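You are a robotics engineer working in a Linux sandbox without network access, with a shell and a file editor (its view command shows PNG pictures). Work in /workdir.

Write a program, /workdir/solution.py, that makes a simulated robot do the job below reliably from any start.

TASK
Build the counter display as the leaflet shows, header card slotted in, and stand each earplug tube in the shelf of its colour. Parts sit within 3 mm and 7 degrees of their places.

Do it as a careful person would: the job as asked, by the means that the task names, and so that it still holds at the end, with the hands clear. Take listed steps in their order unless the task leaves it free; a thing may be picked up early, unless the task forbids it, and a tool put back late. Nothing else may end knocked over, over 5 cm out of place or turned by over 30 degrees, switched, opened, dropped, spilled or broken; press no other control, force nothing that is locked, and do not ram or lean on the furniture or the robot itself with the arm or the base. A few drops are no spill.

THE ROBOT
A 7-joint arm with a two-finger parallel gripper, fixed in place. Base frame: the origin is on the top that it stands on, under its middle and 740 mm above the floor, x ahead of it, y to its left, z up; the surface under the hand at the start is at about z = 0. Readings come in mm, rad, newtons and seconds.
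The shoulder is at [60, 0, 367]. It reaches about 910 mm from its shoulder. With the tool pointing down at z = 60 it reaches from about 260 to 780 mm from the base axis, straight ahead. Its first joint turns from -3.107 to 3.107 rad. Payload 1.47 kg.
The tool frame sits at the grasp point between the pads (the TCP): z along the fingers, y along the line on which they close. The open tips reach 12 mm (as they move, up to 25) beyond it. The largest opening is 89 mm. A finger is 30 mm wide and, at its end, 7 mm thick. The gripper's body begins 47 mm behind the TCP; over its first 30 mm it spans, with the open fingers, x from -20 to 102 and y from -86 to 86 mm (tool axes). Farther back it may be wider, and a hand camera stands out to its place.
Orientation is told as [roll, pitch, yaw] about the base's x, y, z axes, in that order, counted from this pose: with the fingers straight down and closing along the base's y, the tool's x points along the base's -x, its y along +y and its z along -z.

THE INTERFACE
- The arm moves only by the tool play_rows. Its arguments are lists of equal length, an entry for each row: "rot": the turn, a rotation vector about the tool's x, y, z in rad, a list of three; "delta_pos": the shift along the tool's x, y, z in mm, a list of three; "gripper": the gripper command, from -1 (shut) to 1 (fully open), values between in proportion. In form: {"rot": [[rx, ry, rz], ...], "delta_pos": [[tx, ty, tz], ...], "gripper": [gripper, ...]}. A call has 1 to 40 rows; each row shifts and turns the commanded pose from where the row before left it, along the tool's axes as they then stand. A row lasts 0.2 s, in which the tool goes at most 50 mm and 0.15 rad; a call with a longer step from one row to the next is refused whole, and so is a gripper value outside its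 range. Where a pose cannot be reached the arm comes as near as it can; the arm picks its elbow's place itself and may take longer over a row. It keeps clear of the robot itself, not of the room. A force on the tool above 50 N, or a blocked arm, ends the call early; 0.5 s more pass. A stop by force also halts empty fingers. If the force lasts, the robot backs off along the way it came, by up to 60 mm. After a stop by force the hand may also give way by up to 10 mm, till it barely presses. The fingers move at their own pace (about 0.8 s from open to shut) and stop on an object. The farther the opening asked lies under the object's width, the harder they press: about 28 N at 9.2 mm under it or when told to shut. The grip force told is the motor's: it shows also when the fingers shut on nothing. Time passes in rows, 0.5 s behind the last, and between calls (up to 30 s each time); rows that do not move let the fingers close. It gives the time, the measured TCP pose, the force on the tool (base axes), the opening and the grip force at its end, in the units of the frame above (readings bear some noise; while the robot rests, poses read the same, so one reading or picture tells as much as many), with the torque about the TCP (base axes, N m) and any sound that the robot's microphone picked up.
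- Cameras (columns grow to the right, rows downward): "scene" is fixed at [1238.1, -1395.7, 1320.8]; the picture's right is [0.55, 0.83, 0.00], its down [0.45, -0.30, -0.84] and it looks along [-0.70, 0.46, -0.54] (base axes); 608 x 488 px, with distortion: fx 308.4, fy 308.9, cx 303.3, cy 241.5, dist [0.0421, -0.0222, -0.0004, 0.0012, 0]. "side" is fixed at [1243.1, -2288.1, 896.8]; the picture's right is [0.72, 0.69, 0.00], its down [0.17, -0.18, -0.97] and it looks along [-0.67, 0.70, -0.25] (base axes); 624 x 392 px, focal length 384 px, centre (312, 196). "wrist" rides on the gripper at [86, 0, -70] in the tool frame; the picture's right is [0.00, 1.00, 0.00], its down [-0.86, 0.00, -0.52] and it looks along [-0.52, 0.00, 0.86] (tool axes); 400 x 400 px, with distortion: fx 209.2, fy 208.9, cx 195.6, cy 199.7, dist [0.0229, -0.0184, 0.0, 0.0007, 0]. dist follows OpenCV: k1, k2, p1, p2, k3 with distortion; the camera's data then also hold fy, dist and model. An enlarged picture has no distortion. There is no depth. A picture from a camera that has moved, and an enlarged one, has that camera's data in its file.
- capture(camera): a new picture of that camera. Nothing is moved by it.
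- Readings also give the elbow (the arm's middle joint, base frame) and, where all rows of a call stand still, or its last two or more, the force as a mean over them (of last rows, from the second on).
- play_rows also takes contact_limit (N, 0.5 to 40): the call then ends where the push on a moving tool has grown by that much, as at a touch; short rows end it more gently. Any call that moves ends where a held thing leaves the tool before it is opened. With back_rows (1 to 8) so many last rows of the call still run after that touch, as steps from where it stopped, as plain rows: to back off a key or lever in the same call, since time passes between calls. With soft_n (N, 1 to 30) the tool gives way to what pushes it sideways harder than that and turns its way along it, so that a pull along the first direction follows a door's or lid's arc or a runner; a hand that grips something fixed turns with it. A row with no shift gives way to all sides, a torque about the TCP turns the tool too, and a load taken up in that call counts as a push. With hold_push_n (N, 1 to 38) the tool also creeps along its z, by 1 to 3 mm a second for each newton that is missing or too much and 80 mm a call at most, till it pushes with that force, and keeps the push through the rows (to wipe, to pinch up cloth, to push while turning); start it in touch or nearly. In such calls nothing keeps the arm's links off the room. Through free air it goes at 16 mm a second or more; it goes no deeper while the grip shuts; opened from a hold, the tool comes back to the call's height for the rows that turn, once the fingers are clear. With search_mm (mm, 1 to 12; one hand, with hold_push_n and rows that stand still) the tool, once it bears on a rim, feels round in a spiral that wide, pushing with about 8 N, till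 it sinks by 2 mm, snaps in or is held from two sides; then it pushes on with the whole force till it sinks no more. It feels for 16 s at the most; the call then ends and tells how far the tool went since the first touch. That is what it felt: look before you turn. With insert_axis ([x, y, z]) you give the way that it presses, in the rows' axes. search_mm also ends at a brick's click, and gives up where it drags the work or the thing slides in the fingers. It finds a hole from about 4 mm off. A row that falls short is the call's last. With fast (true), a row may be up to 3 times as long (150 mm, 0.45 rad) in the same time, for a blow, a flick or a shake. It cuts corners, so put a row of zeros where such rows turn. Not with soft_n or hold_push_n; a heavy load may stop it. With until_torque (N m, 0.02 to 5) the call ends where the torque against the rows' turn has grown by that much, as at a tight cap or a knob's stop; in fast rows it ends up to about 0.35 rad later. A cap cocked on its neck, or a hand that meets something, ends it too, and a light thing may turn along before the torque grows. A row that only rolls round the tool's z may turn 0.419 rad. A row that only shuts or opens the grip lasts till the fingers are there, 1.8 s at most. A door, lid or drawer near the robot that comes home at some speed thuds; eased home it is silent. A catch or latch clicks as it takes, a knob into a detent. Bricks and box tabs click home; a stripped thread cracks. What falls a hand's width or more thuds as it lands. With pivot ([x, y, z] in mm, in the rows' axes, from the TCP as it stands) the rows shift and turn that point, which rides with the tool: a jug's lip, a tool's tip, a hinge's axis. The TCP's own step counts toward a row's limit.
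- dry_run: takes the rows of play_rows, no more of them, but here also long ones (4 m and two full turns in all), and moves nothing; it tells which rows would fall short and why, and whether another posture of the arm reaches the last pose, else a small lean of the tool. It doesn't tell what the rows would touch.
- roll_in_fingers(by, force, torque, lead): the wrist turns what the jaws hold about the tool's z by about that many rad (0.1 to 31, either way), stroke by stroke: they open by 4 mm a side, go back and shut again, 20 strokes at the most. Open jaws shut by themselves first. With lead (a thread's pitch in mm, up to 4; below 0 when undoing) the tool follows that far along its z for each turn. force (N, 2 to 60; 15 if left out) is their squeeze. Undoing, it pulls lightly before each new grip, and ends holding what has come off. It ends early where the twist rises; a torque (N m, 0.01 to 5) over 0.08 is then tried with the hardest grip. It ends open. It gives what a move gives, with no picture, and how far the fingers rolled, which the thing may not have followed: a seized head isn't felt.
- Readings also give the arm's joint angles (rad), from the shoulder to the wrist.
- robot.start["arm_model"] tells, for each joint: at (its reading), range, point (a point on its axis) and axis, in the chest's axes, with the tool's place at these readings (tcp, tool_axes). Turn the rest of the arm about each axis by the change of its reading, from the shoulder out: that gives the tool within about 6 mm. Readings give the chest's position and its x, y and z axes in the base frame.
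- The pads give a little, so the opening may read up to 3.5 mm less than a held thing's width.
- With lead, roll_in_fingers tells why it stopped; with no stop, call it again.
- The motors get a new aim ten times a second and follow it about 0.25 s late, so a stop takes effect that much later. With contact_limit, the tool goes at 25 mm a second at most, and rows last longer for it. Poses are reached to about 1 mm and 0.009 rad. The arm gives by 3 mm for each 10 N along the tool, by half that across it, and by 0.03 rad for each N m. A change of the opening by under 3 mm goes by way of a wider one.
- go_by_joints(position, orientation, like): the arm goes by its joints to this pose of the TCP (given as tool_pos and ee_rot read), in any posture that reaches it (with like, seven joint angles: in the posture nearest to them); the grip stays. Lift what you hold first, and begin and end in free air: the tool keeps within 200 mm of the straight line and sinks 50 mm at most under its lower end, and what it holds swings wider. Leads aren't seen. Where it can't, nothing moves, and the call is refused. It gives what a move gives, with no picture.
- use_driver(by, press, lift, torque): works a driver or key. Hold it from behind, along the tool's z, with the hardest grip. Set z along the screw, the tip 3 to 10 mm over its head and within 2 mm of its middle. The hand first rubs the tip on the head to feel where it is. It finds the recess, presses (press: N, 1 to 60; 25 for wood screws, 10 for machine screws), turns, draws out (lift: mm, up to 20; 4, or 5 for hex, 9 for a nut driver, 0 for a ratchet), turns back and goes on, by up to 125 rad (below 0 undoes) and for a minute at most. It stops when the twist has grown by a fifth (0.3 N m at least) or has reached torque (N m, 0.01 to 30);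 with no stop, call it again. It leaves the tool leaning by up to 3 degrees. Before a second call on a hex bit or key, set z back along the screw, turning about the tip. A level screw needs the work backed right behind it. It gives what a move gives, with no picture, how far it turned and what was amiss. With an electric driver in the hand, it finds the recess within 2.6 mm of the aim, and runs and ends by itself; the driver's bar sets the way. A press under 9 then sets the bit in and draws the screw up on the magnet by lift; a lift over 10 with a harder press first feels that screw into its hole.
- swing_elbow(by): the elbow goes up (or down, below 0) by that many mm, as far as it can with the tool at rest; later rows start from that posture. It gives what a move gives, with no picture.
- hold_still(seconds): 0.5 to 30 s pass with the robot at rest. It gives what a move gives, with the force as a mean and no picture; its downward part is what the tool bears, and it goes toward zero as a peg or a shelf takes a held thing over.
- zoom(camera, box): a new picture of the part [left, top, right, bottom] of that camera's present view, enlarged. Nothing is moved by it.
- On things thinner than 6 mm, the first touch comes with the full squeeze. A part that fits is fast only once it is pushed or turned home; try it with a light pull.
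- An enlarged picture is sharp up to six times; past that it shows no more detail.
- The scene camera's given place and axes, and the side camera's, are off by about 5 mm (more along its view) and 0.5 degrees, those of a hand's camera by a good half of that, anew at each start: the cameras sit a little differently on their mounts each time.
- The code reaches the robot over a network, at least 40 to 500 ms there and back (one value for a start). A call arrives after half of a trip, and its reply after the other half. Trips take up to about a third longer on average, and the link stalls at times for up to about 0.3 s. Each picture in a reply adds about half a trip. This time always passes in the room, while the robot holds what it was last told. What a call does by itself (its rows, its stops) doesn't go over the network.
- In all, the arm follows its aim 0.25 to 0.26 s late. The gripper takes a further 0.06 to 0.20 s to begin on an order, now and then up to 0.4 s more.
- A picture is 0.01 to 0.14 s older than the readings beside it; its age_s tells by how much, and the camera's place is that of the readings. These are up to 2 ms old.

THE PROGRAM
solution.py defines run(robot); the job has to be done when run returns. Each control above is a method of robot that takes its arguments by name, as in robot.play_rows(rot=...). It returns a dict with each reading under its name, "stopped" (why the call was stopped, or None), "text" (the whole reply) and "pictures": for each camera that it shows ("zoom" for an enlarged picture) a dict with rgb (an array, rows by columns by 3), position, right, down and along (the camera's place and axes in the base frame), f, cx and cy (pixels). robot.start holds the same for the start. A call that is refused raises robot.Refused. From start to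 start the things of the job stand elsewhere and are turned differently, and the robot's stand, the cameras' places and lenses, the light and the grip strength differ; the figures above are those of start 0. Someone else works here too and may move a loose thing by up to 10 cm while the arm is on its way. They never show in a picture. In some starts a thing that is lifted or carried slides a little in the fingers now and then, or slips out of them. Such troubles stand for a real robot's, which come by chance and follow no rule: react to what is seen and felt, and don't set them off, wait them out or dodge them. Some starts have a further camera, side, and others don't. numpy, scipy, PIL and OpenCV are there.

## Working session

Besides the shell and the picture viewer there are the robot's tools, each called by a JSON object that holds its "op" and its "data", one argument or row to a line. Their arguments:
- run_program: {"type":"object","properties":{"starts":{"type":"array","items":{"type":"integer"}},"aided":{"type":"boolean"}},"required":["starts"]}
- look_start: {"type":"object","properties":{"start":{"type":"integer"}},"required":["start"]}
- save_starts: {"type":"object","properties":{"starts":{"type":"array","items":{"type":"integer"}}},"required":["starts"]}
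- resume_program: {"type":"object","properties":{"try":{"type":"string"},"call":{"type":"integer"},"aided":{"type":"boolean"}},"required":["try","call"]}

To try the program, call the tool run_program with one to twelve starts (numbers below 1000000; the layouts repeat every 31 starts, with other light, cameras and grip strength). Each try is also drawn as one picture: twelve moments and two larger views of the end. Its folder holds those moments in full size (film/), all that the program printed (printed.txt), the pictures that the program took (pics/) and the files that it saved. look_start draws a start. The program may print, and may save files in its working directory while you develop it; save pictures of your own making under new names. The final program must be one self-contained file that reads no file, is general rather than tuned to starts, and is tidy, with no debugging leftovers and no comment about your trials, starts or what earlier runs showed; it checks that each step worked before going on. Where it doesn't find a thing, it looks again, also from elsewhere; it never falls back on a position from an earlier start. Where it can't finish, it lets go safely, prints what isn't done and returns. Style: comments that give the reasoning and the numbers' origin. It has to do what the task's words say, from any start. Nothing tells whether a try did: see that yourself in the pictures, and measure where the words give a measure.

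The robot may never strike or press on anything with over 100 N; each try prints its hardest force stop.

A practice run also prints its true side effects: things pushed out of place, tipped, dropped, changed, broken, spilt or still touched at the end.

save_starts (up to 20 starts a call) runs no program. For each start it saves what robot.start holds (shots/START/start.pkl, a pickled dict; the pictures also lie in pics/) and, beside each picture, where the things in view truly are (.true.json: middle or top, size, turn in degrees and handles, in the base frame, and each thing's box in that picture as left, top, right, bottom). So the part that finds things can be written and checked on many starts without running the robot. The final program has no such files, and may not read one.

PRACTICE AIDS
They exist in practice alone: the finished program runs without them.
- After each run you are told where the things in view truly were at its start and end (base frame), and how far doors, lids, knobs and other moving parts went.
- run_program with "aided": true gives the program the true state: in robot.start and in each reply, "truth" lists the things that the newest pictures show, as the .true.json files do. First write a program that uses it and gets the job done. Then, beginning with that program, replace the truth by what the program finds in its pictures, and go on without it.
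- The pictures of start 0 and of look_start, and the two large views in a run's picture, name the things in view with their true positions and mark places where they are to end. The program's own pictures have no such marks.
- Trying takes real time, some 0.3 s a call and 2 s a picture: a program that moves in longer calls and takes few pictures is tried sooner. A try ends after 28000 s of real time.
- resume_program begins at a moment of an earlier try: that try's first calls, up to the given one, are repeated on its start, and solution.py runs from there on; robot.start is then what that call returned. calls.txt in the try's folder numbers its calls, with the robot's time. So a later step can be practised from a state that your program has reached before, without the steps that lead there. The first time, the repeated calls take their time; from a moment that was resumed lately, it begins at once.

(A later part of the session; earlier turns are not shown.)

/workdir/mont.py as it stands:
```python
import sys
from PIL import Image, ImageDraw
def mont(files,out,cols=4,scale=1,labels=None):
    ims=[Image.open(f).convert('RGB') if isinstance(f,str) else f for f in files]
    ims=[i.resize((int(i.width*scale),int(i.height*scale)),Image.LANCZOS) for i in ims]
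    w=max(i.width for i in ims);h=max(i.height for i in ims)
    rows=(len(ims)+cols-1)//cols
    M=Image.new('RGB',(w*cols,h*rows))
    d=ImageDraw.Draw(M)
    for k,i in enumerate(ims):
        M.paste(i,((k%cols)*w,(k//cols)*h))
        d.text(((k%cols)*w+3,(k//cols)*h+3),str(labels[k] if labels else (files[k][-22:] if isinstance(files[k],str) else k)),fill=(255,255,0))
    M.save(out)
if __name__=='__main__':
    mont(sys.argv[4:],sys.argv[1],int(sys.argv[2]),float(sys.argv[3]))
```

View /workdir/v/m.png

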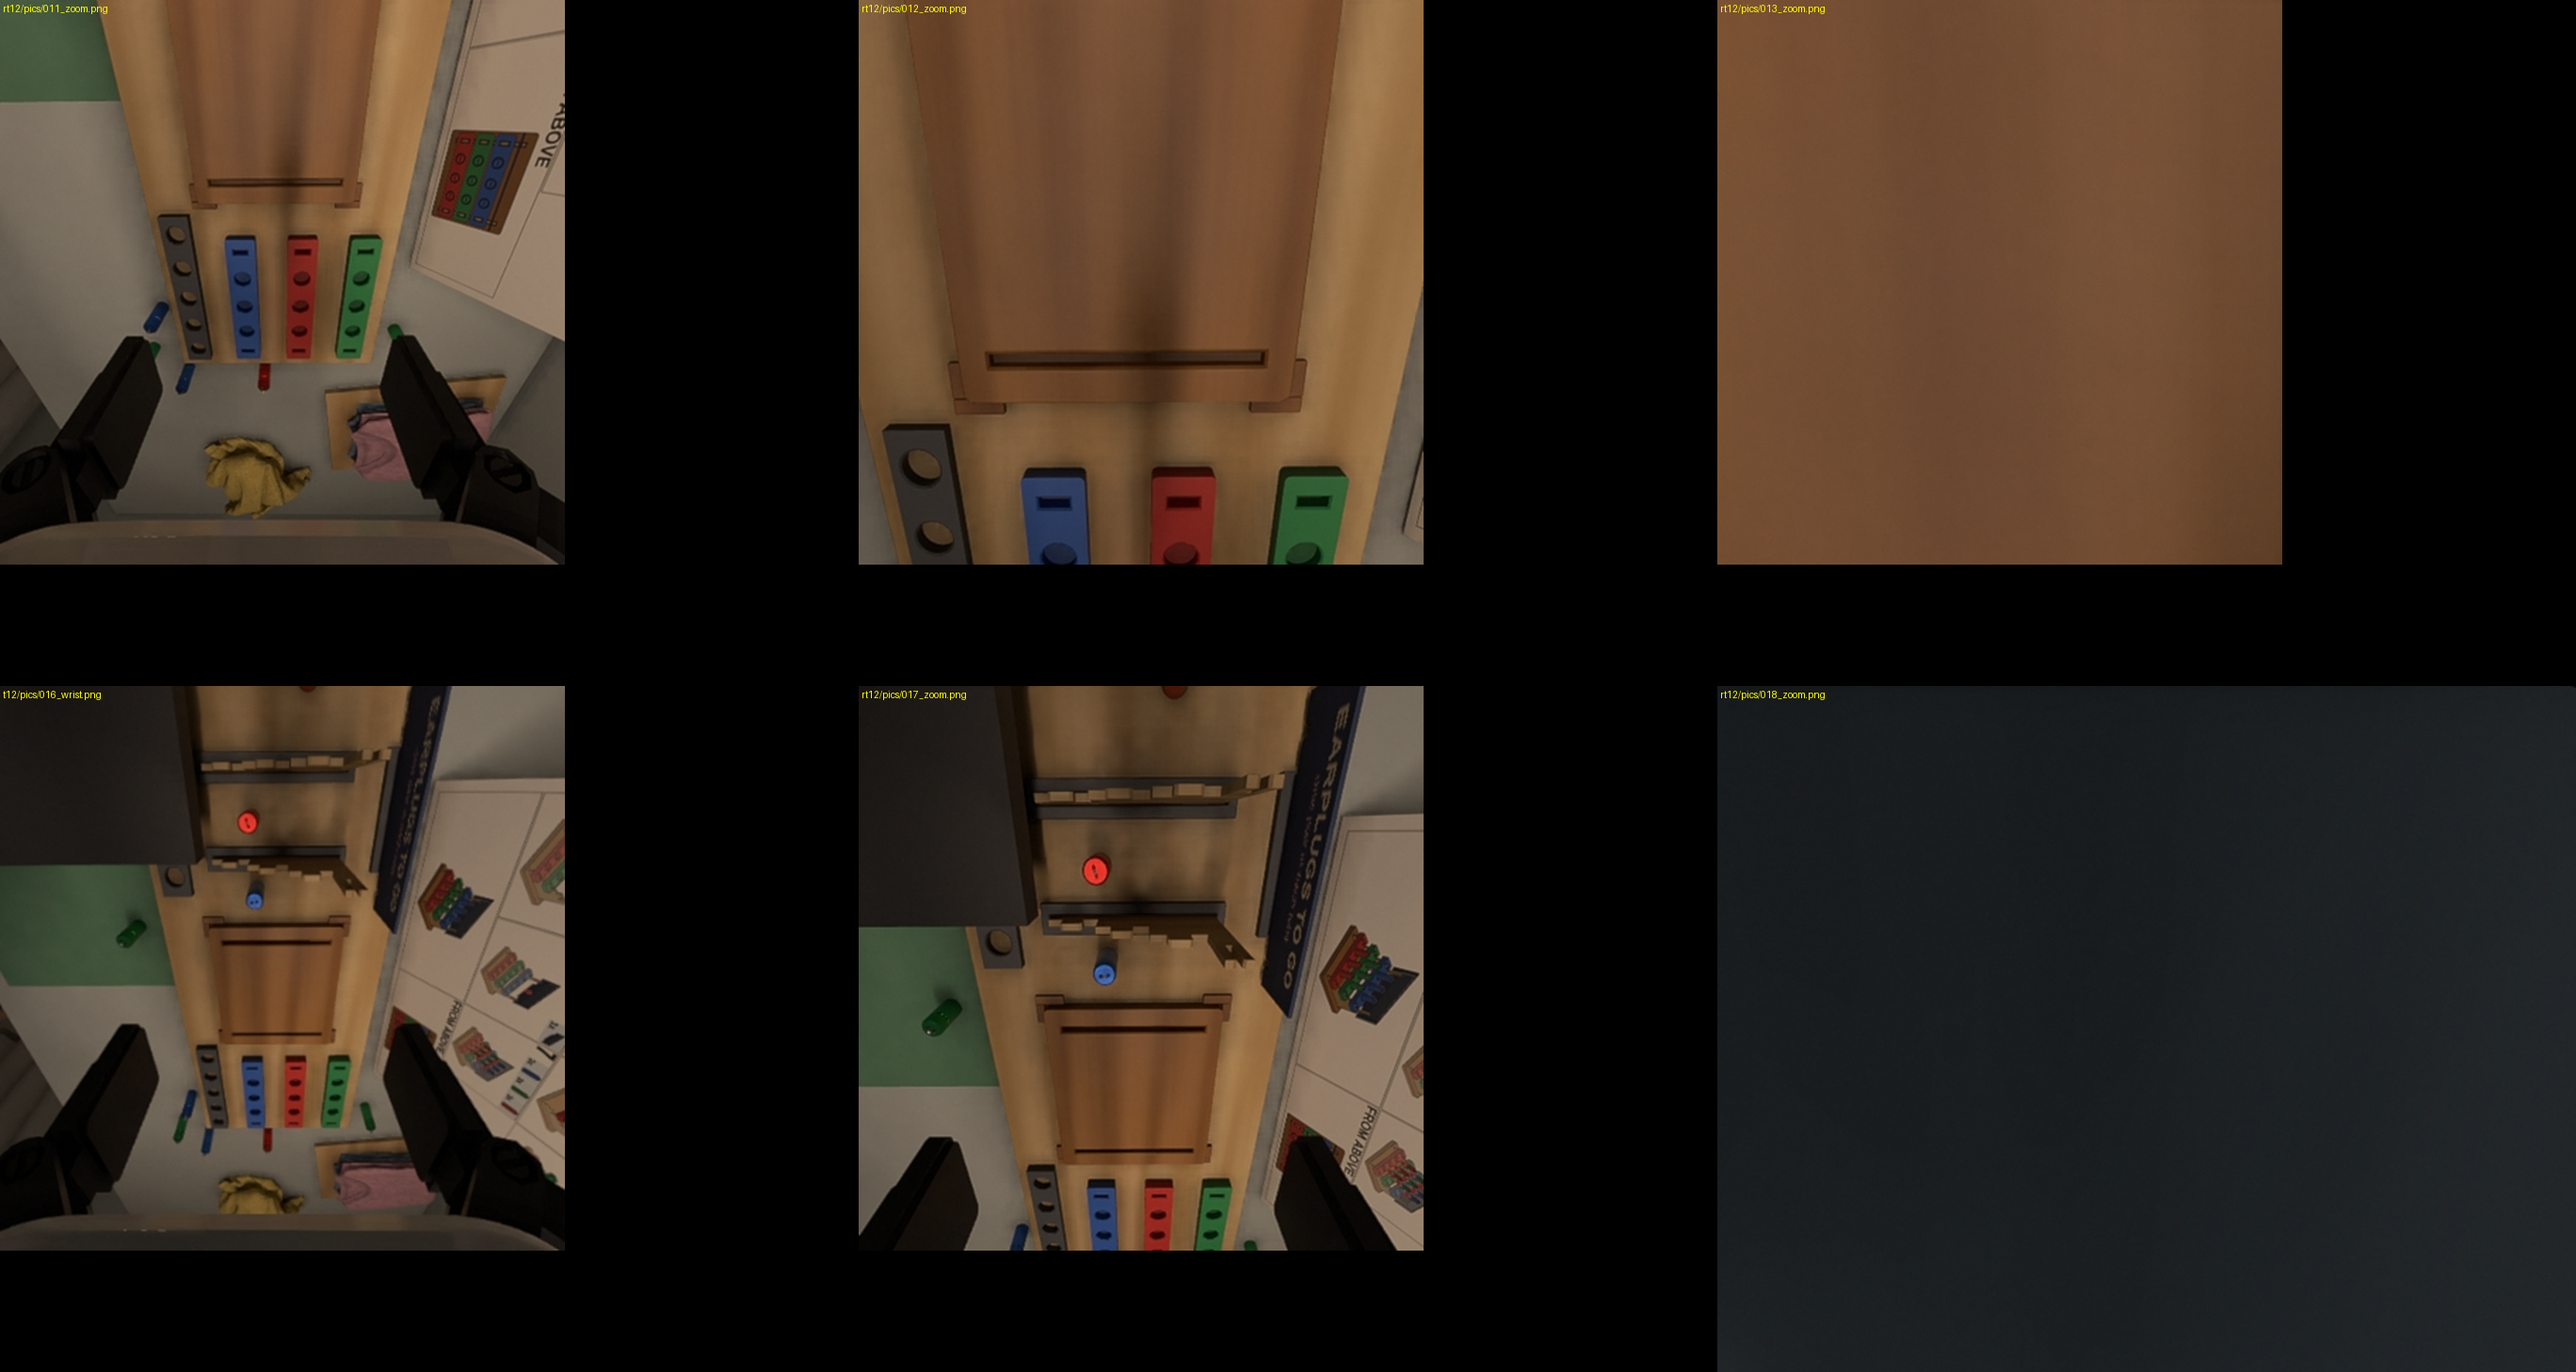

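View /workdir/runs/003_start3/pics/000_scene.png

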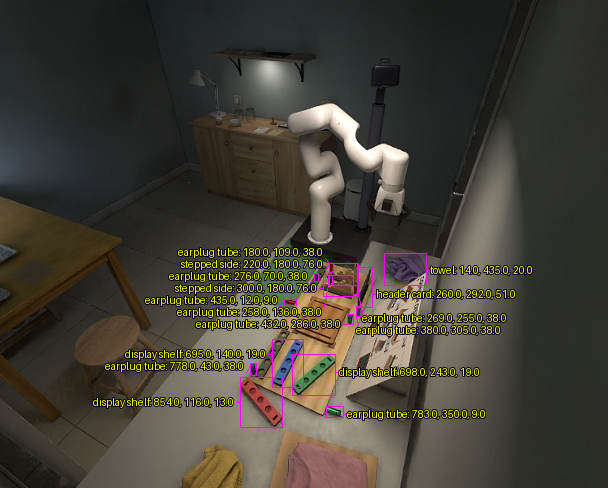

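```bash
cd /workdir; cat > lib0.py <<'E'
import numpy as np, cv2, pickle, json
from scipy.spatial.transform import Rotation as Rot
R0=np.diag([-1.,1,-1])
def Rz(a): return Rot.from_euler('z',a).as_matrix()
def Ry(a): return Rot.from_euler('y',a).as_matrix()
def Rx(a): return Rot.from_euler('x',a).as_matrix()
def rot_of(r):
    return Rot.from_euler('xyz',r['ee_rot']).as_matrix()@R0
def down(yaw,tilt=0.0,roll=0.0):
    return Rz(yaw)@Ry(tilt)@Rx(roll)@R0
class Kin:
    def __init__(s,st):
        m=st['arm_model']; c=np.array(st['chest position'])
        s.q0=np.array(m['at']); s.lim=np.array(m['range'])
        s.pt=np.array(m['point'])+c; s.ax=np.array(m['axis']); s.ax/=np.linalg.norm(s.ax,axis=1)[:,None]
        s.tcp=np.array(m['tcp'])+c; s.Rt=Rot.from_matrix(np.array(m['tool_axes']).T).as_matrix()
    def fk(s,q):
        R=np.eye(3);t=np.zeros(3);P=[];Z=[]
        for i in range(7):
            P.append(R@s.pt[i]+t);Z.append(R@s.ax[i])
            Ri=Rot.from_rotvec(s.ax[i]*(q[i]-s.q0[i])).as_matrix()
            t=t+R@(s.pt[i]-Ri@s.pt[i]);R=R@Ri
        return R@s.tcp+t,R@s.Rt,np.array(P),np.array(Z)
    def ik(s,p,R):
        w=p-R[:,2]*200
        az=np.arctan2(w[1],w[0]-60); best=None
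        yaw=np.arctan2(-R[1,0],-R[0,0])
        q=np.array([az,0.2,0,1.9,0,1.0,(az-yaw)%(2*np.pi)-np.pi])
        for it in range(100):
            pp,RR,P,Z=s.fk(q)
            e=np.r_[(p-pp)/300,Rot.from_matrix(R@RR.T).as_rotvec()]
            J=np.vstack([np.cross(Z,pp-P).T/300,Z.T])
            Ji=J.T@np.linalg.inv(J@J.T+1e-4*np.eye(6))
            n=np.zeros(7);n[2]=-0.3*q[2]
            dq=Ji@e+(np.eye(7)-Ji@J)@n
            q=q+dq*min(1,0.3/np.abs(dq).max())
            q[6]=(q[6]+np.pi)%(2*np.pi)-np.pi
            q=np.clip(q,s.lim[:,0],s.lim[:,1])
        return q,np.linalg.norm(e)
class A:
    def __init__(s,robot):
        s.robot=robot;s.r=robot.start;s.g=1.0;s.k=Kin(robot.start);s.log=[]
    @property
    def p(s): return np.array(s.r['tool_pos'],float)
    @property
    def R(s): return rot_of(s.r)
    def rep(s,tag,p,R):
        print(tag,np.round(p,1),'err',np.round(s.p-p,1),np.round(Rot.from_matrix(s.R@R.T).as_rotvec(),3),s.r['stopped'],'F',s.r['force'],'q',np.round(s.r['joint angles'],2),'op',s.r['opening'],'t',s.r['t'])
    def go(s,p,R=None,g=None,step=45,rstep=0.14,rest=0,**kw):
        R=s.R if R is None else R
        if g is not None:s.g=g
        p0,Ra=s.p,s.R
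        rv=Rot.from_matrix(Ra.T@R).as_rotvec()
        n=max(1,int(np.ceil(max(np.linalg.norm(p-p0)/step,np.linalg.norm(rv)/rstep))))
        rot=[];dp=[]
        for i in range(n):
            Ri=Ra@Rot.from_rotvec(rv*i/n).as_matrix()
            dp.append((Ri.T@(np.array(p)-p0)/n).tolist());rot.append((rv/n).tolist())
        s.r=s.robot.play_rows(rot=rot+[[0,0,0]]*rest,delta_pos=dp+[[0,0,0]]*rest,gripper=[s.g]*(n+rest),**kw)
        s.rep('go',p,R)
        return s.r
    def jgo(s,p,R):
        q,e=s.k.ik(np.array(p,float),R)
        s.r=s.robot.go_by_joints(position=list(map(float,p)),orientation=Rot.from_matrix(R@R0.T).as_euler('xyz').tolist(),like=q.tolist())
        print('  ik',q.round(2),round(e,4));s.rep('jgo',p,R)
    def zoom(s,box,cam='wrist'):
        r=s.robot.zoom(camera=cam,box=box);s.log.append((dict(s.r,pictures=None),r['pictures']['zoom']));return r['pictures']['zoom']
    def zoom_at(s,P,half,cam='wrist'):
        if cam=='wrist':
            c=s.p+s.R@[86,0,-70];Rc=s.R@np.array([[0,1,0],[-.856,0,-.518],[-.518,0,.856]]).T;f,cx,cy=209,196,200
        else:
            d=s.robot.start['pictures'][cam];c=d['position'];Rc=np.array([d['right'],d['down'],d['along']]).T;f,cx,cy=d['f'],d['cx'],d['cy']
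        v=Rc.T@(np.array(P)-c);u=cx+f*v[0]/v[2];w=cy+f*v[1]/v[2];h=half*f/v[2]
        return s.zoom([max(0,u-h),max(0,w-h),u+h,w+h] if cam!='wrist' else [max(0,u-h),max(0,w-h),min(400,u+h),min(400,w+h)],cam)
E
cat lib0.py > solution.py; cat >> solution.py <<'E'
def run(robot):
    a=A(robot)
    b=np.array([470.,180,0]);pi=np.pi
    a.jgo(b+[0,-50,330],down(pi))
    R=down(pi);p=b+[0,-50,330]
    for k in range(2):
        a.r=robot.play_rows(rot=[[0,0,0]]*2,delta_pos=[[0,0,0]]*2,gripper=[1]*2);a.rep('still',p,R)
    for k in range(3): a.go(p,R)
    for d in ([0,0,-40],[40,0,0],[0,40,0],[0,-40,0],[-40,0,0],[0,0,1],[0,0,1],[0,0,1],[1,0,0],[1,0,0],[0,.5,0],[0,.5,0],[0,.5,0]):
        p=p+d
        a.r=robot.play_rows(rot=[[0,0,0]],delta_pos=[(R.T@d).tolist()],gripper=[1]);a.rep('rel',p,R)
    a.r=robot.hold_still(seconds=1);a.rep('hold',p,R)
    # gripper shape, from the scene camera
    for yaw in (pi*.6,pi*1.1):
        a.jgo(np.array([700,0,400.]),down(yaw))
        for g in (1,-0.4,-1):
            a.go(a.p,g=g,rest=3)
            a.zoom_at(a.p+[0,0,70],130,'scene')
    a.go(a.p,g=1,rest=3)
    a.jgo(b+[-20,0,250],down(pi,-0.6))
    a.go(b+[-20,0,90],down(pi,-0.6))
    a.zoom_at(b+[-170,0,76],90)
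    for y,z in ((-35,45),(0,70),(45,110)): a.zoom_at(b+[-170,y,z],40)
    a.go(b+[-20,0,250],down(pi,-0.6))
    a.jgo(b+[-190,30,230],down(pi/2,-0.4))
    a.zoom_at(b+[-210,112,50],120)
    a.zoom_at(b+[-140,112,40],45)
    a.jgo(b+[-250,-130,250],down(pi))
    a.zoom([0,0,400,400])
    a.jgo(b+[50,0,200],down(pi,0.3))
    a.zoom_at(b+[0,0,27],120)
    a.zoom_at(b+[75,-55,27],35)
    a.jgo(b+[200,-40,150],down(pi,0.3))
    a.zoom_at(b+[225,-40,26],100)
    a.zoom_at(b+[170,-40,26],40)
    a.jgo(b+[-35,-168,150],down(pi/2,0.3))
    a.zoom_at(b+[-35,-168,9],40)
    pickle.dump(a.log,open('log.pkl','wb'))
E
```

```text
(no output)
```

{"op": "run_program", "data": {
  "starts": [3]
}}

```text
start 3: the program ran to its end; ended at 68 s after 55 calls; force stops 0; side effects: none; picture: runs/005_start3/film.png
truly, at the start (base frame, mm): stepped side middle [220.0, 180.0, 76.0], turned 0.0 degrees; stepped side middle [300.0, 180.0, 76.0], turned 0.0 degrees; display shelf middle [854.0, 116.0, 13.0], turned -110.0 degrees; earplug tube middle [435.0, 12.0, 9.0], turned 7.0 degrees; earplug tube middle [269.0, 255.0, 38.0], turned 153.0 degrees; earplug tube middle [180.0, 109.0, 38.0], turned 56.0 degrees; display shelf middle [698.0, 243.0, 19.0], turned -23.0 degrees; earplug tube middle [258.0, 136.0, 38.0], turned 144.0 degrees; earplug tube middle [783.0, 350.0, 9.0], turned 5.0 degrees; earplug tube middle [380.0, 305.0, 38.0], turned -172.0 degrees; display shelf middle [695.0, 140.0, 19.0], turned 0.0 degrees; earplug tube middle [778.0, 43.0, 38.0], turned -115.0 degrees; earplug tube middle [276.0, 70.0, 38.0], turned 25.0 degrees; earplug tube middle [432.0, 286.0, 38.0], turned 83.0 degrees; header card middle [260.0, 292.0, 51.0],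 turned 0.0 degrees; towel middle [14.0, 435.0, 20.0], its own corners [[35.0, 338.0, 26.0], [-39.0, 321.0, 3.0], [-36.0, 368.0, 14.0], [128.0, 462.0, 12.0]], 27% lying open
truly, at the end (base frame, mm): stepped side middle [220.0, 180.0, 76.0], turned 0.0 degrees; stepped side middle [300.0, 180.0, 76.0], turned 0.0 degrees; display shelf middle [854.0, 116.0, 13.0], turned -110.0 degrees; earplug tube middle [435.0, 12.0, 9.0], turned 7.0 degrees; earplug tube middle [269.0, 255.0, 38.0], turned 153.0 degrees; earplug tube middle [180.0, 109.0, 38.0], turned 56.0 degrees; display shelf middle [698.0, 243.0, 19.0], turned -23.0 degrees; earplug tube middle [258.0, 136.0, 38.0], turned 144.0 degrees; earplug tube middle [783.0, 350.0, 9.0], turned 5.0 degrees; earplug tube middle [380.0, 305.0, 38.0], turned -172.0 degrees; display shelf middle [695.0, 140.0, 19.0], turned 0.0 degrees; earplug tube middle [778.0, 43.0, 38.0], turned -115.0 degrees; earplug tube middle [276.0, 70.0, 38.0], turned 25.0 degrees; earplug tube middle [432.0, 286.0, 38.0], turned 83.0 degrees; header card middle [260.0, 292.0, 51.0], turned 0.0 degrees; display plinth middle [470.0, 180.0, 19.0], turned 0.0 degrees
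ne F [-0.2, -0.8, 0.2] q [ 0.03  0.68 -0.06  0.87  0.04  1.6   1.25] op 27.2 t 30.0
go [7.004e+02 2.000e-01 4.000e+02] err [ 0.   0.  -0.1] [0. 0. 0.] None F [0.4, 0.9, -0.5] q [ 0.03  0.68 -0.06  0.87  0.04  1.6   1.25] op 0.0 t 32.4
  ik [ 0.    0.67  0.    0.89  0.    1.58 -0.31] 0.0
jgo [700.   0. 400.] err [-0.1 -0.  -0.4] [-0.003  0.001 -0.002] None F [0.1, 0.3, -0.1] q [-0.01  0.67  0.02  0.89 -0.02  1.58 -0.31] op 0.0 t 35.5
go [699.9  -0.  399.6] err [ 0.  -0.1  0.1] [ 0.001 -0.002  0.   ] None F [-0.2, -0.3, -0.1] q [-0.01  0.67  0.02  0.89 -0.02  1.58 -0.3 ] op 88.6 t 37.9
go [ 6.999e+02 -1.000e-01  3.997e+02] err [0.  0.1 0. ] [0. 0. 0.] None F [0.2, 0.4, -0.2] q [-0.01  0.67  0.02  0.89 -0.02  1.58 -0.3 ] op 26.0 t 40.7
go [699.9  -0.  399.7] err [0. 0. 0.] [0. 0. 0.] None F [0.3, 0.1, -0.8] q [-0.01  0.67  0.02  0.89 -0.02  1.58 -0.3 ] op 0.1 t 43.2
go [699.9  -0.  399.7] err [ 0.   0.  -0.1] [0. 0. 0.] None F [0.3, -0.4, 0.7] q [-0.01  0.67  0.02  0.89 -0.02  1.58 -0.3 ] op 88.7 t 46.1
  ik [0.33 0.41 0.   1.73 0.18 1.58 0.27] 0.0
jgo [450. 180. 250.] err [-0.2  0.  -0.4] [0.    0.    0.004] None F [-0.1, -0.7, 0.4] q [0.3  0.41 0.03 1.73 0.17 1.57 0.28] op 88.7 t 48.2
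go [450. 180.  90.] err [-0.1  3.1  1.1] [ 0.004  0.002 -0.001] None F [-0.5, 0.5, 0.3] q [0.34 0.69 0.   1.8  0.2  1.24 0.22] op 88.7 t 49.8
go [450. 180. 250.] err [ 0.6 -0.3 -2.9] [-0.007 -0.005 -0.002] None F [-1.0, -0.3, -0.7] q [0.32 0.41 0.   1.74 0.18 1.56 0.28] op 88.7 t 52.9
  ik [ 0.61 -0.59 -0.    2.95  0.57  0.63  1.74] 0.0
jgo [280. 210. 230.] err [0.  0.2 0.1] [-0.002 -0.006  0.001] None F [0.1, -0.3, 0.5] q [ 0.61 -0.59  0.01  2.95  0.58  0.62  1.74] op 88.7 t 55.5
  ik [ 0.3  -1.23  0.    3.07 -0.    1.3   0.3 ] 0.0
jgo [220.  50. 250.] err [-0.2  0.  -0.7] [ 0.     0.003 -0.   ] None F [-0.1, -0.4, -0.1] q [ 0.31 -1.23 -0.    3.08 -0.    1.3   0.3 ] op 88.7 t 58.9
  ik [ 0.38  0.14 -0.    2.38 -0.32  0.36  0.66] 0.0
jgo [520. 180. 200.] err [0.2 0.6 0.4] [-0.003  0.003 -0.001] None F [0.5, 1.0, 0.3] q [ 0.36  0.14  0.03  2.37 -0.32  0.38  0.67] op 88.7 t 61.8
  ik [ 0.23  0.59 -0.    1.87 -0.18  0.4   0.39] 0.0
jgo [670. 140. 150.] err [ 0.   0.  -0.1] [-0.002  0.002 -0.002] None F [0.4, -0.1, -0.3] q [ 0.23  0.59  0.    1.87 -0.18  0.4   0.39] op 88.7 t 64.1
  ik [ 0.14  0.08 -0.    2.54 -0.51  0.64  2.15] 0.0
jgo [435.  12. 150.] err [-0.3 -0.4 -0.4] [ 0.001 -0.005 -0.002] None F [1.0, -1.0, 0.0] q [ 0.2   0.08 -0.05  2.54 -0.51  0.63  2.15] op 88.7 t 67.8
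```

```bash
cd /workdir; head -24 runs/005_start3/printed.txt | cut -c1-150; ls runs/005_start3 runs/005_start3/pics | tr '\n' ' '; python3 -c "
import pickle
from PIL import Image
from mont import mont
L=pickle.load(open('runs/005_start3/log.pkl','rb'))
mont([Image.fromarray(p['rgb']) for r,p in L[:6]],'v/m.png',3,0.8)
mont([Image.fromarray(p['rgb']) for r,p in L[6:]],'v/m2.png',4,1)
"
```

```text
  ik [ 0.31 -0.13  0.    2.18 -0.    1.1   0.31] 0.0
jgo [470. 130. 330.] err [ 0.3 -0.4 -0.3] [ 0.     0.001 -0.002] None F [-0.4, 0.0, 0.5] q [ 0.34 -0.13 -0.03  2.17 -0.    1.1   0.31] op 88.9 t 3.4
still [470. 130. 330.] err [0.1 0.1 0. ] [-0.     0.001  0.   ] None F [0.0, 0.1, 0.3] q [ 0.34 -0.13 -0.03  2.17 -0.    1.1   0.31] op 88.9 t 4.6
still [470. 130. 330.] err [ 0.1  0.1 -0.1] [-0.     0.001  0.   ] None F [0.8, 1.1, 0.9] q [ 0.34 -0.13 -0.03  2.17 -0.    1.1   0.31] op 88.9 t 5.7
go [470. 130. 330.] err [ 0.1  0.1 -0.1] [-0.     0.001  0.   ] None F [-1.2, 0.8, 1.0] q [ 0.34 -0.13 -0.03  2.17 -0.    1.1   0.31] op 88.9 t 6.8
go [470. 130. 330.] err [ 0.1  0.1 -0.1] [-0.     0.001  0.   ] None F [0.1, -0.2, 1.0] q [ 0.34 -0.13 -0.03  2.17 -0.    1.1   0.31] op 88.9 t 7.7
go [470. 130. 330.] err [ 0.1  0.1 -0.1] [-0.     0.001  0.   ] None F [-0.8, -0.1, -0.3] q [ 0.34 -0.13 -0.03  2.17 -0.    1.1   0.31] op 88.9 t 8.7
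rel [470. 130. 290.] err [-1.1  0.5  0.5] [0. 0. 0.] None F [0.1, -0.1, -0.1] q [ 0.34 -0.09 -0.03  2.25 -0.    0.98  0.31] op 88.9 t 9.7
rel [510. 130. 290.] err [ 0.4 -1.   0.5] [ 0.001 -0.    -0.   ] None F [0.2, -0.1, 0.0] q [ 0.32  0.04 -0.04  2.11  0.    1.    0.28] op 88.9 t 10.6
rel [510. 170. 290.] err [ 1.5 -0.5 -1. ] [-0.002  0.    -0.002] None F [-0.6, -0.4, -0.4] q [ 0.36  0.08 -0.    2.06 -0.    1.    0.36] op 88.9 t 11.
rel [510. 130. 290.] err [ 1.8 -0.7  0.2] [ 0.002 -0.002  0.002] None F [-0.5, -0.3, 0.4] q [ 0.32  0.04 -0.04  2.11  0.    1.    0.27] op 88.9 t 12.6
rel [470. 130. 290.] err [ 0.9 -1.1 -0.3] [ 0.    -0.002  0.   ] None F [0.5, 0.2, 0.6] q [ 0.33 -0.09 -0.02  2.25 -0.    0.98  0.3 ] op 88.9 t 13.7
rel [470. 130. 291.] err [ 0.9 -0.8 -0.2] [ 0.    -0.002  0.001] None F [-0.4, -0.6, -0.6] q [ 0.33 -0.09 -0.02  2.25 -0.    0.98  0.3 ] op 88.9 t 14.
rel [470. 130. 292.] err [ 0.3  0.  -0.4] [ 0.    -0.002  0.001] None F [-0.3, 0.0, 0.5] q [ 0.33 -0.09 -0.02  2.25 -0.    0.98  0.31] op 88.9 t 15.6
rel [470. 130. 293.] err [-0.7 -0.5 -0.3] [ 0.    -0.002  0.001] None F [-0.2, -0.1, 0.6] q [ 0.33 -0.09 -0.02  2.25 -0.    0.99  0.31] op 88.9 t 16.6
rel [471. 130. 293.] err [-0.1 -1.  -0.1] [-0.    -0.002 -0.001] None F [0.2, 0.2, -0.6] q [ 0.33 -0.09 -0.02  2.24 -0.    0.99  0.3 ] op 88.9 t 17.6
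rel [472. 130. 293.] err [-0.1 -0.4  0.7] [-0.    -0.002 -0.   ] None F [0.1, 0.9, 0.2] q [ 0.33 -0.09 -0.02  2.24 -0.    0.99  0.3 ] op 88.9 t 18.5
rel [472.  130.5 293. ] err [ 0.7 -0.7  0.8] [-0.    -0.002 -0.   ] None F [-0.6, -0.5, -0.2] q [ 0.33 -0.09 -0.02  2.24 -0.    0.99  0.31] op 88.9 t 
rel [472. 131. 293.] err [ 0.1 -0.1  0.9] [-0.    -0.002 -0.   ] None F [-0.6, -0.3, 0.0] q [ 0.33 -0.09 -0.02  2.24 -0.    0.99  0.31] op 88.9 t 20.4
rel [472.  131.5 293. ] err [ 0.2 -0.7  0.9] [-0.    -0.002 -0.   ] None F [-0.4, 0.4, 0.2] q [ 0.33 -0.09 -0.02  2.24 -0.    0.99  0.31] op 88.9 t 21
hold [472.  131.5 293. ] err [ 0.2 -0.7  0.9] [-0.    -0.002 -0.   ] None F [0.8, 0.7, 0.0] q [ 0.33 -0.09 -0.02  2.24 -0.    0.99  0.31] op 88.9 t 23
  ik [0.   0.67 0.   0.89 0.   1.58 1.26] 0.0
jgo [700.   0. 400.] err [ 0.5 -0.3  0.1] [-0.001  0.004 -0.006] None F [-0.3, 0.2, 1.3] q [ 0.03  0.68 -0.06  0.87  0.04  1.6   1.25] op 88.9 t 25.9
go [ 7.005e+02 -3.000e-01  4.001e+02] err [-0.1  0.5 -0.1] [ 0.    -0.     0.002] None F [-0.4, 0.6, -0.5] q [ 0.03  0.68 -0.06  0.87  0.04  1.6   1.2
runs/005_start3: calls.txt film film.png log.pkl pics printed.txt solution.py  runs/005_start3/pics: 000_scene.json 000_scene.png 000_side.json 000_side.png 000_wrist.json 000_wrist.png 027_zoom.json 027_zoom.png 030_zoom.json 030_zoom.png 032_zoom.json 032_zoom.png 036_zoom.json 036_zoom.png 039_zoom.json 039_zoom.png 041_zoom.json 041_zoom.png 046_zoom.json 046_zoom.png 047_zoom.json 047_zoom.png 048_zoom.json 048_zoom.png 049_zoom.json 049_zoom.png 053_zoom.json 053_zoom.png 054_zoom.json 054_zoom.png 057_zoom.json 057_zoom.png 059_zoom.json 059_zoom.png 060_zoom.json 060_zoom.png 063_zoom.json 063_zoom.png 064_zoom.json 064_zoom.png 066_zoom.json 066_zoom.png 
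```

View /workdir/v/m.png

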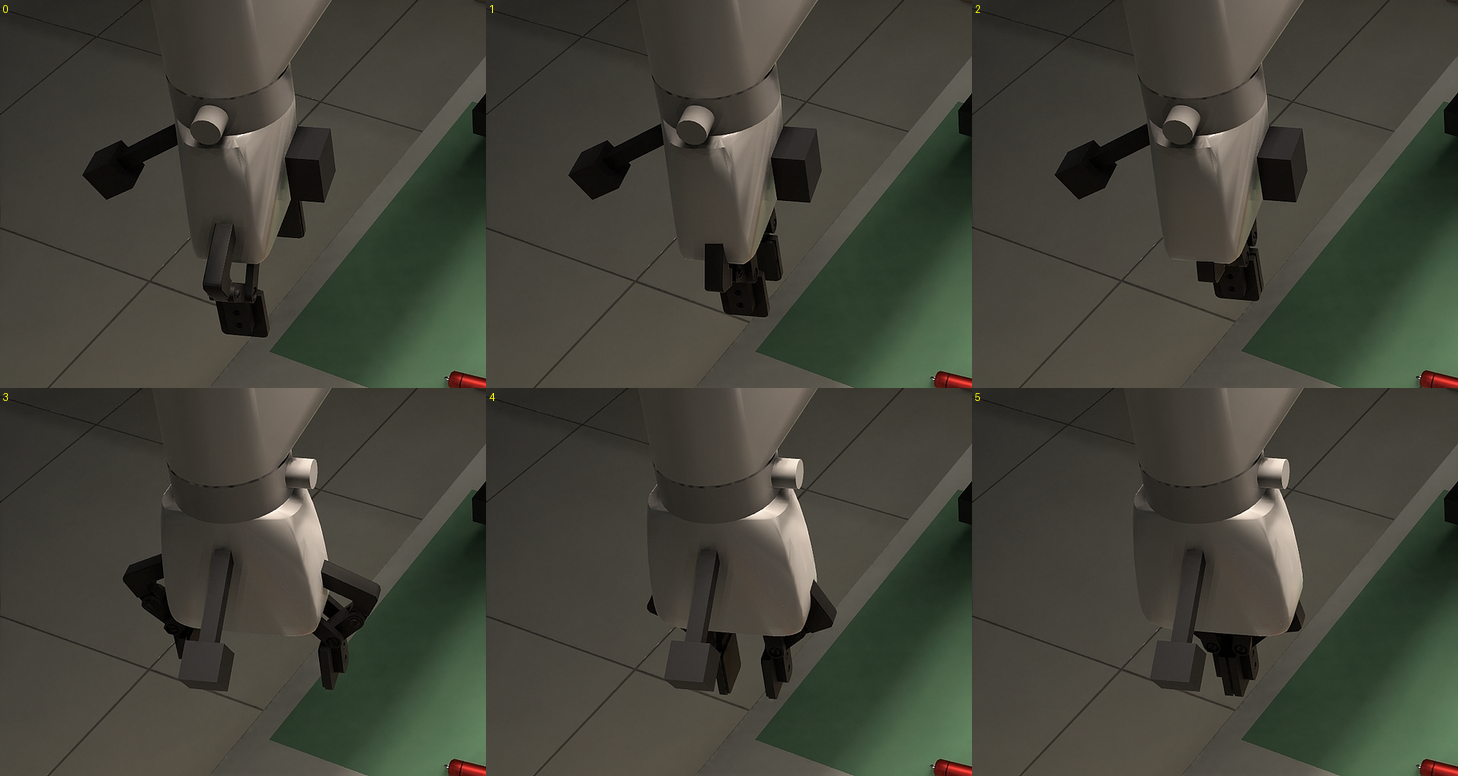

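View /workdir/v/m2.png

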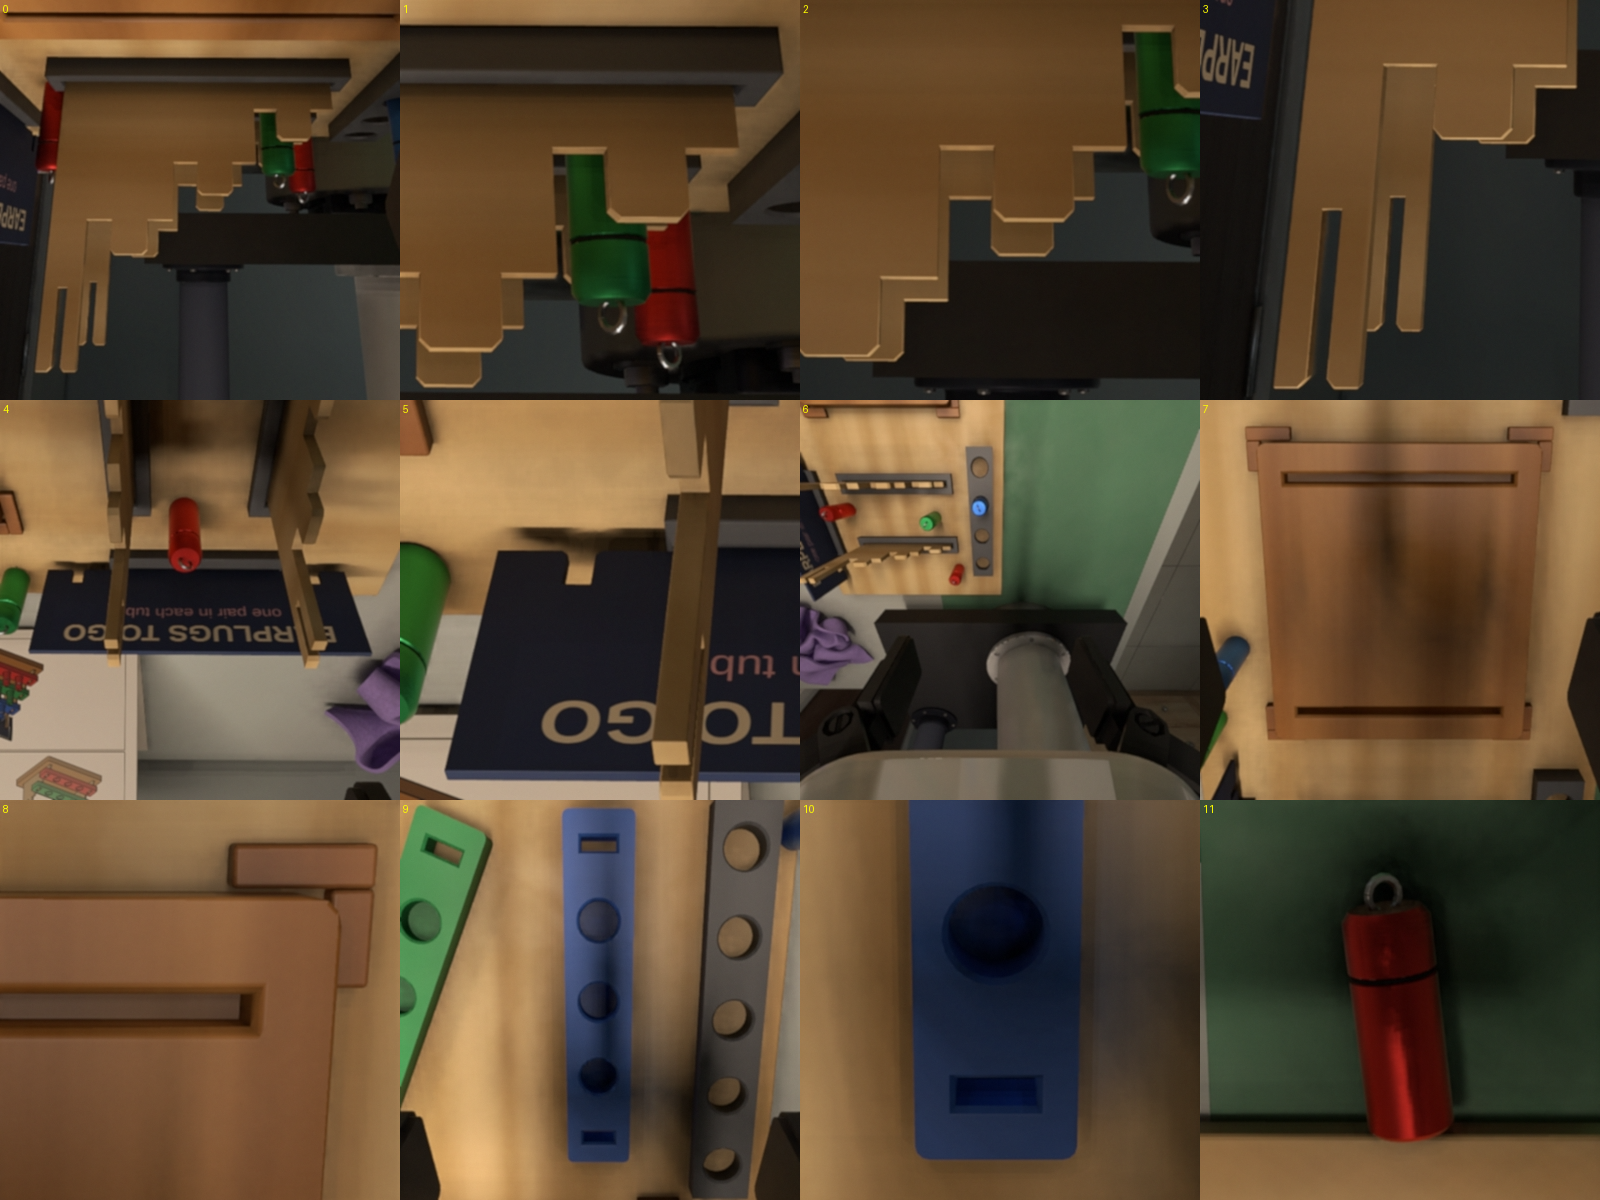

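```bash
cd /workdir; cat > ortho.py <<'E'
import numpy as np, cv2, pickle
from PIL import Image
def proj(p,P):
    v=(np.asarray(P,float)-p['position'])@np.array([p['right'],p['down'],p['along']]).T
    return np.stack([p['cx']+p['f']*v[...,0]/v[...,2],p['cy']+p['f']*v[...,1]/v[...,2]],-1)
def ortho(p,O,U,V,ur,vr,s=4,grid=10,gain=1.3):
    us=np.arange(ur[0],ur[1],1/s);vs=np.arange(vr[1],vr[0],-1/s)
    P=np.array(O,float)+us[None,:,None]*np.array(U)+vs[:,None,None]*np.array(V)
    uv=(proj(p,P)-0.5).astype(np.float32)
    im=cv2.remap(p['rgb'],uv[...,0],uv[...,1],cv2.INTER_CUBIC)
    im=np.clip(im*gain,0,255).astype(np.uint8)
    o=im.copy()
    for u in range(int(np.ceil(ur[0]/grid))*grid,int(ur[1]),grid):
        x=int(round((u-ur[0])*s));cv2.line(o,(x,0),(x,im.shape[0]),(255,255,255),1);cv2.putText(im,str(u),(x+1,10),0,.33,(255,255,0));cv2.putText(o,str(u),(x+1,10),0,.33,(255,255,0))
    for v in range(int(np.ceil(vr[0]/grid))*grid,int(vr[1]),grid):
        y=int(round((vr[1]-v)*s));cv2.line(o,(0,y),(im.shape[1],y),(255,255,255),1);cv2.putText(im,str(v),(1,y-2),0,.33,(255,255,0));cv2.putText(o,str(v),(1,y-2),0,.33,(255,255,0))
    return Image.fromarray(cv2.addWeighted(im,.7,o,.3,0))
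E
python3 -c "
from ortho import *
from mont import mont
L=[p for r,p in pickle.load(open('runs/005_start3/log.pkl','rb'))][6:]
b=np.array([470,180,0.])
ims=[ortho(L[0],b+[-167.5,0,0],[0,1,0],[0,0,1],(-75,75),(5,150),5),
ortho(L[4],b+[-210,110.5,0],[1,0,0],[0,0,1],(-105,105),(0,100),3.6,gain=2),
ortho(L[7],b+[0,0,27],[1,0,0],[0,1,0],(-105,105),(-95,95),3.6),
ortho(L[9],b+[225,-40,26],[1,0,0],[0,1,0],(-95,95),(-25,25),4,gain=2)]
mont(ims,'v/m.png',2,1)
"
```

```text
(no output)
```

View /workdir/v/m.png

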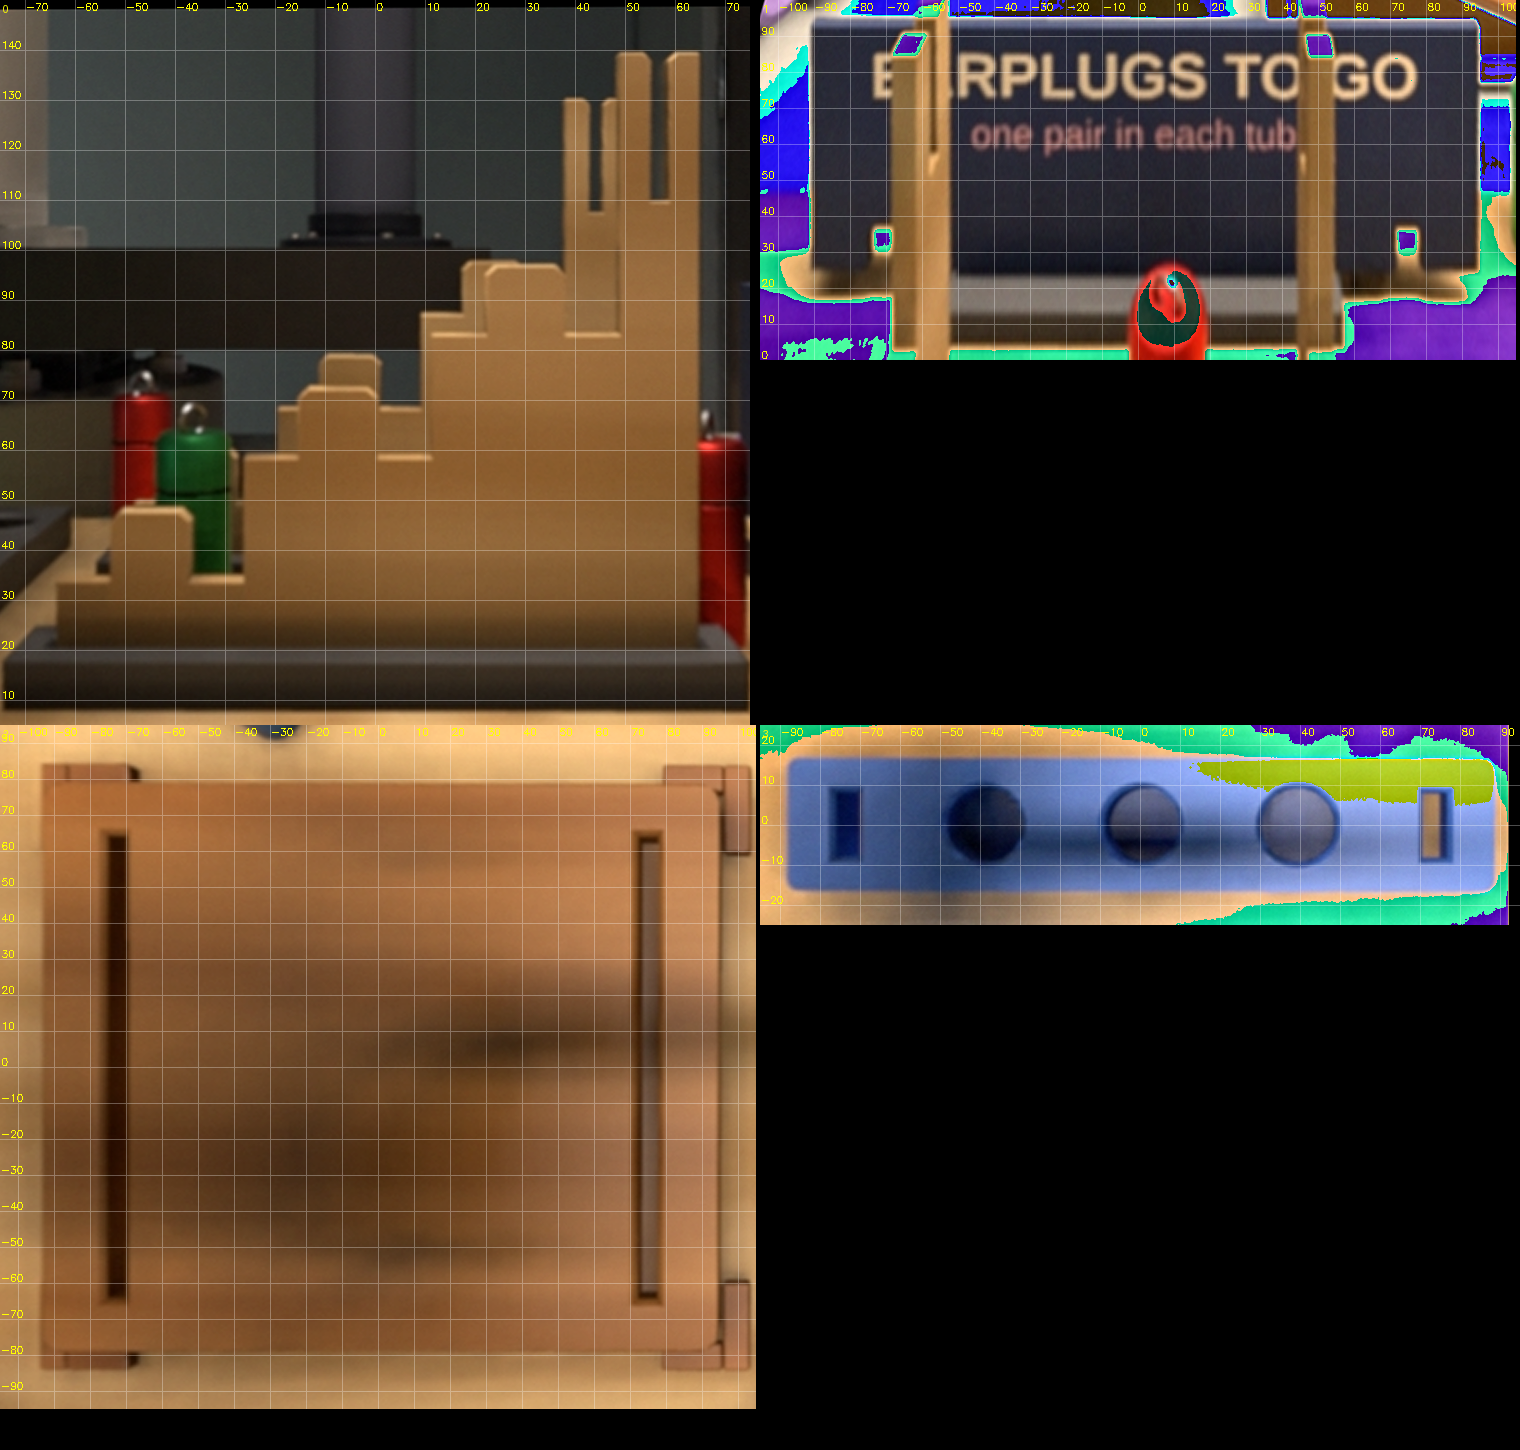

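```bash
cd /workdir; sed -i 's/im=np.clip(im\*gain/im=np.clip(im*float(gain)/' ortho.py; python3 -c "
import pickle
d=pickle.load(open('shots/3/start.pkl','rb'))['pictures']
print(d['scene']['position'],d['scene']['along'],d['side']['position'])"
cat lib0.py > solution.py; cat >> solution.py <<'E'
def run(robot):
    a=A(robot);pi=np.pi
    cam=np.array(robot.start['pictures']['scene']['position'])
    p=np.array([620,100,520.])
    v=cam-p;v/=np.linalg.norm(v)
    dn=np.array([0,0,-1.]);z=dn-v*(dn@v);z/=np.linalg.norm(z)
    for R in (np.array([v,np.cross(z,v),z]).T,np.array([np.cross(v,z),v,z]).T):
        a.jgo(p,R)
        for g in (1,-0.4):
            a.go(p,R,g=g,rest=3)
            a.zoom_at(a.p-R[:,2]*60,130,'scene')
    R=down(pi);p=np.array([470,100,250.])
    a.jgo(p,R);a.r=robot.hold_still(seconds=1)
    rng=np.random.default_rng(0);out=[]
    for m in (0.1,0.2,0.35,0.6,1,2,5,15):
        es=[]
        for k in range(8):
            d=rng.normal(size=3);d*=m/np.linalg.norm(d);p0=a.p;Rb=a.R
            a.r=robot.play_rows(rot=[[0,0,0]]*2,delta_pos=[(a.R.T@d).tolist(),[0,0,0]],gripper=[a.g]*2)
            p=p+d;es.append(np.r_[a.p-p0-d,a.p-p,1000*Rot.from_matrix(a.R@R.T).as_rotvec()])
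        print(m,'step err rms',np.sqrt((np.array(es)[:,:3]**2).mean(0)).round(2));print(np.array(es)[:,3:].round(1).T)
    pickle.dump(a.log,open('log.pkl','wb'))
E
```

```text
[1250.6  463.2 1078.2] [-0.7139 -0.3274 -0.619 ] [ 1277.7 -1699.8  1079. ]
```

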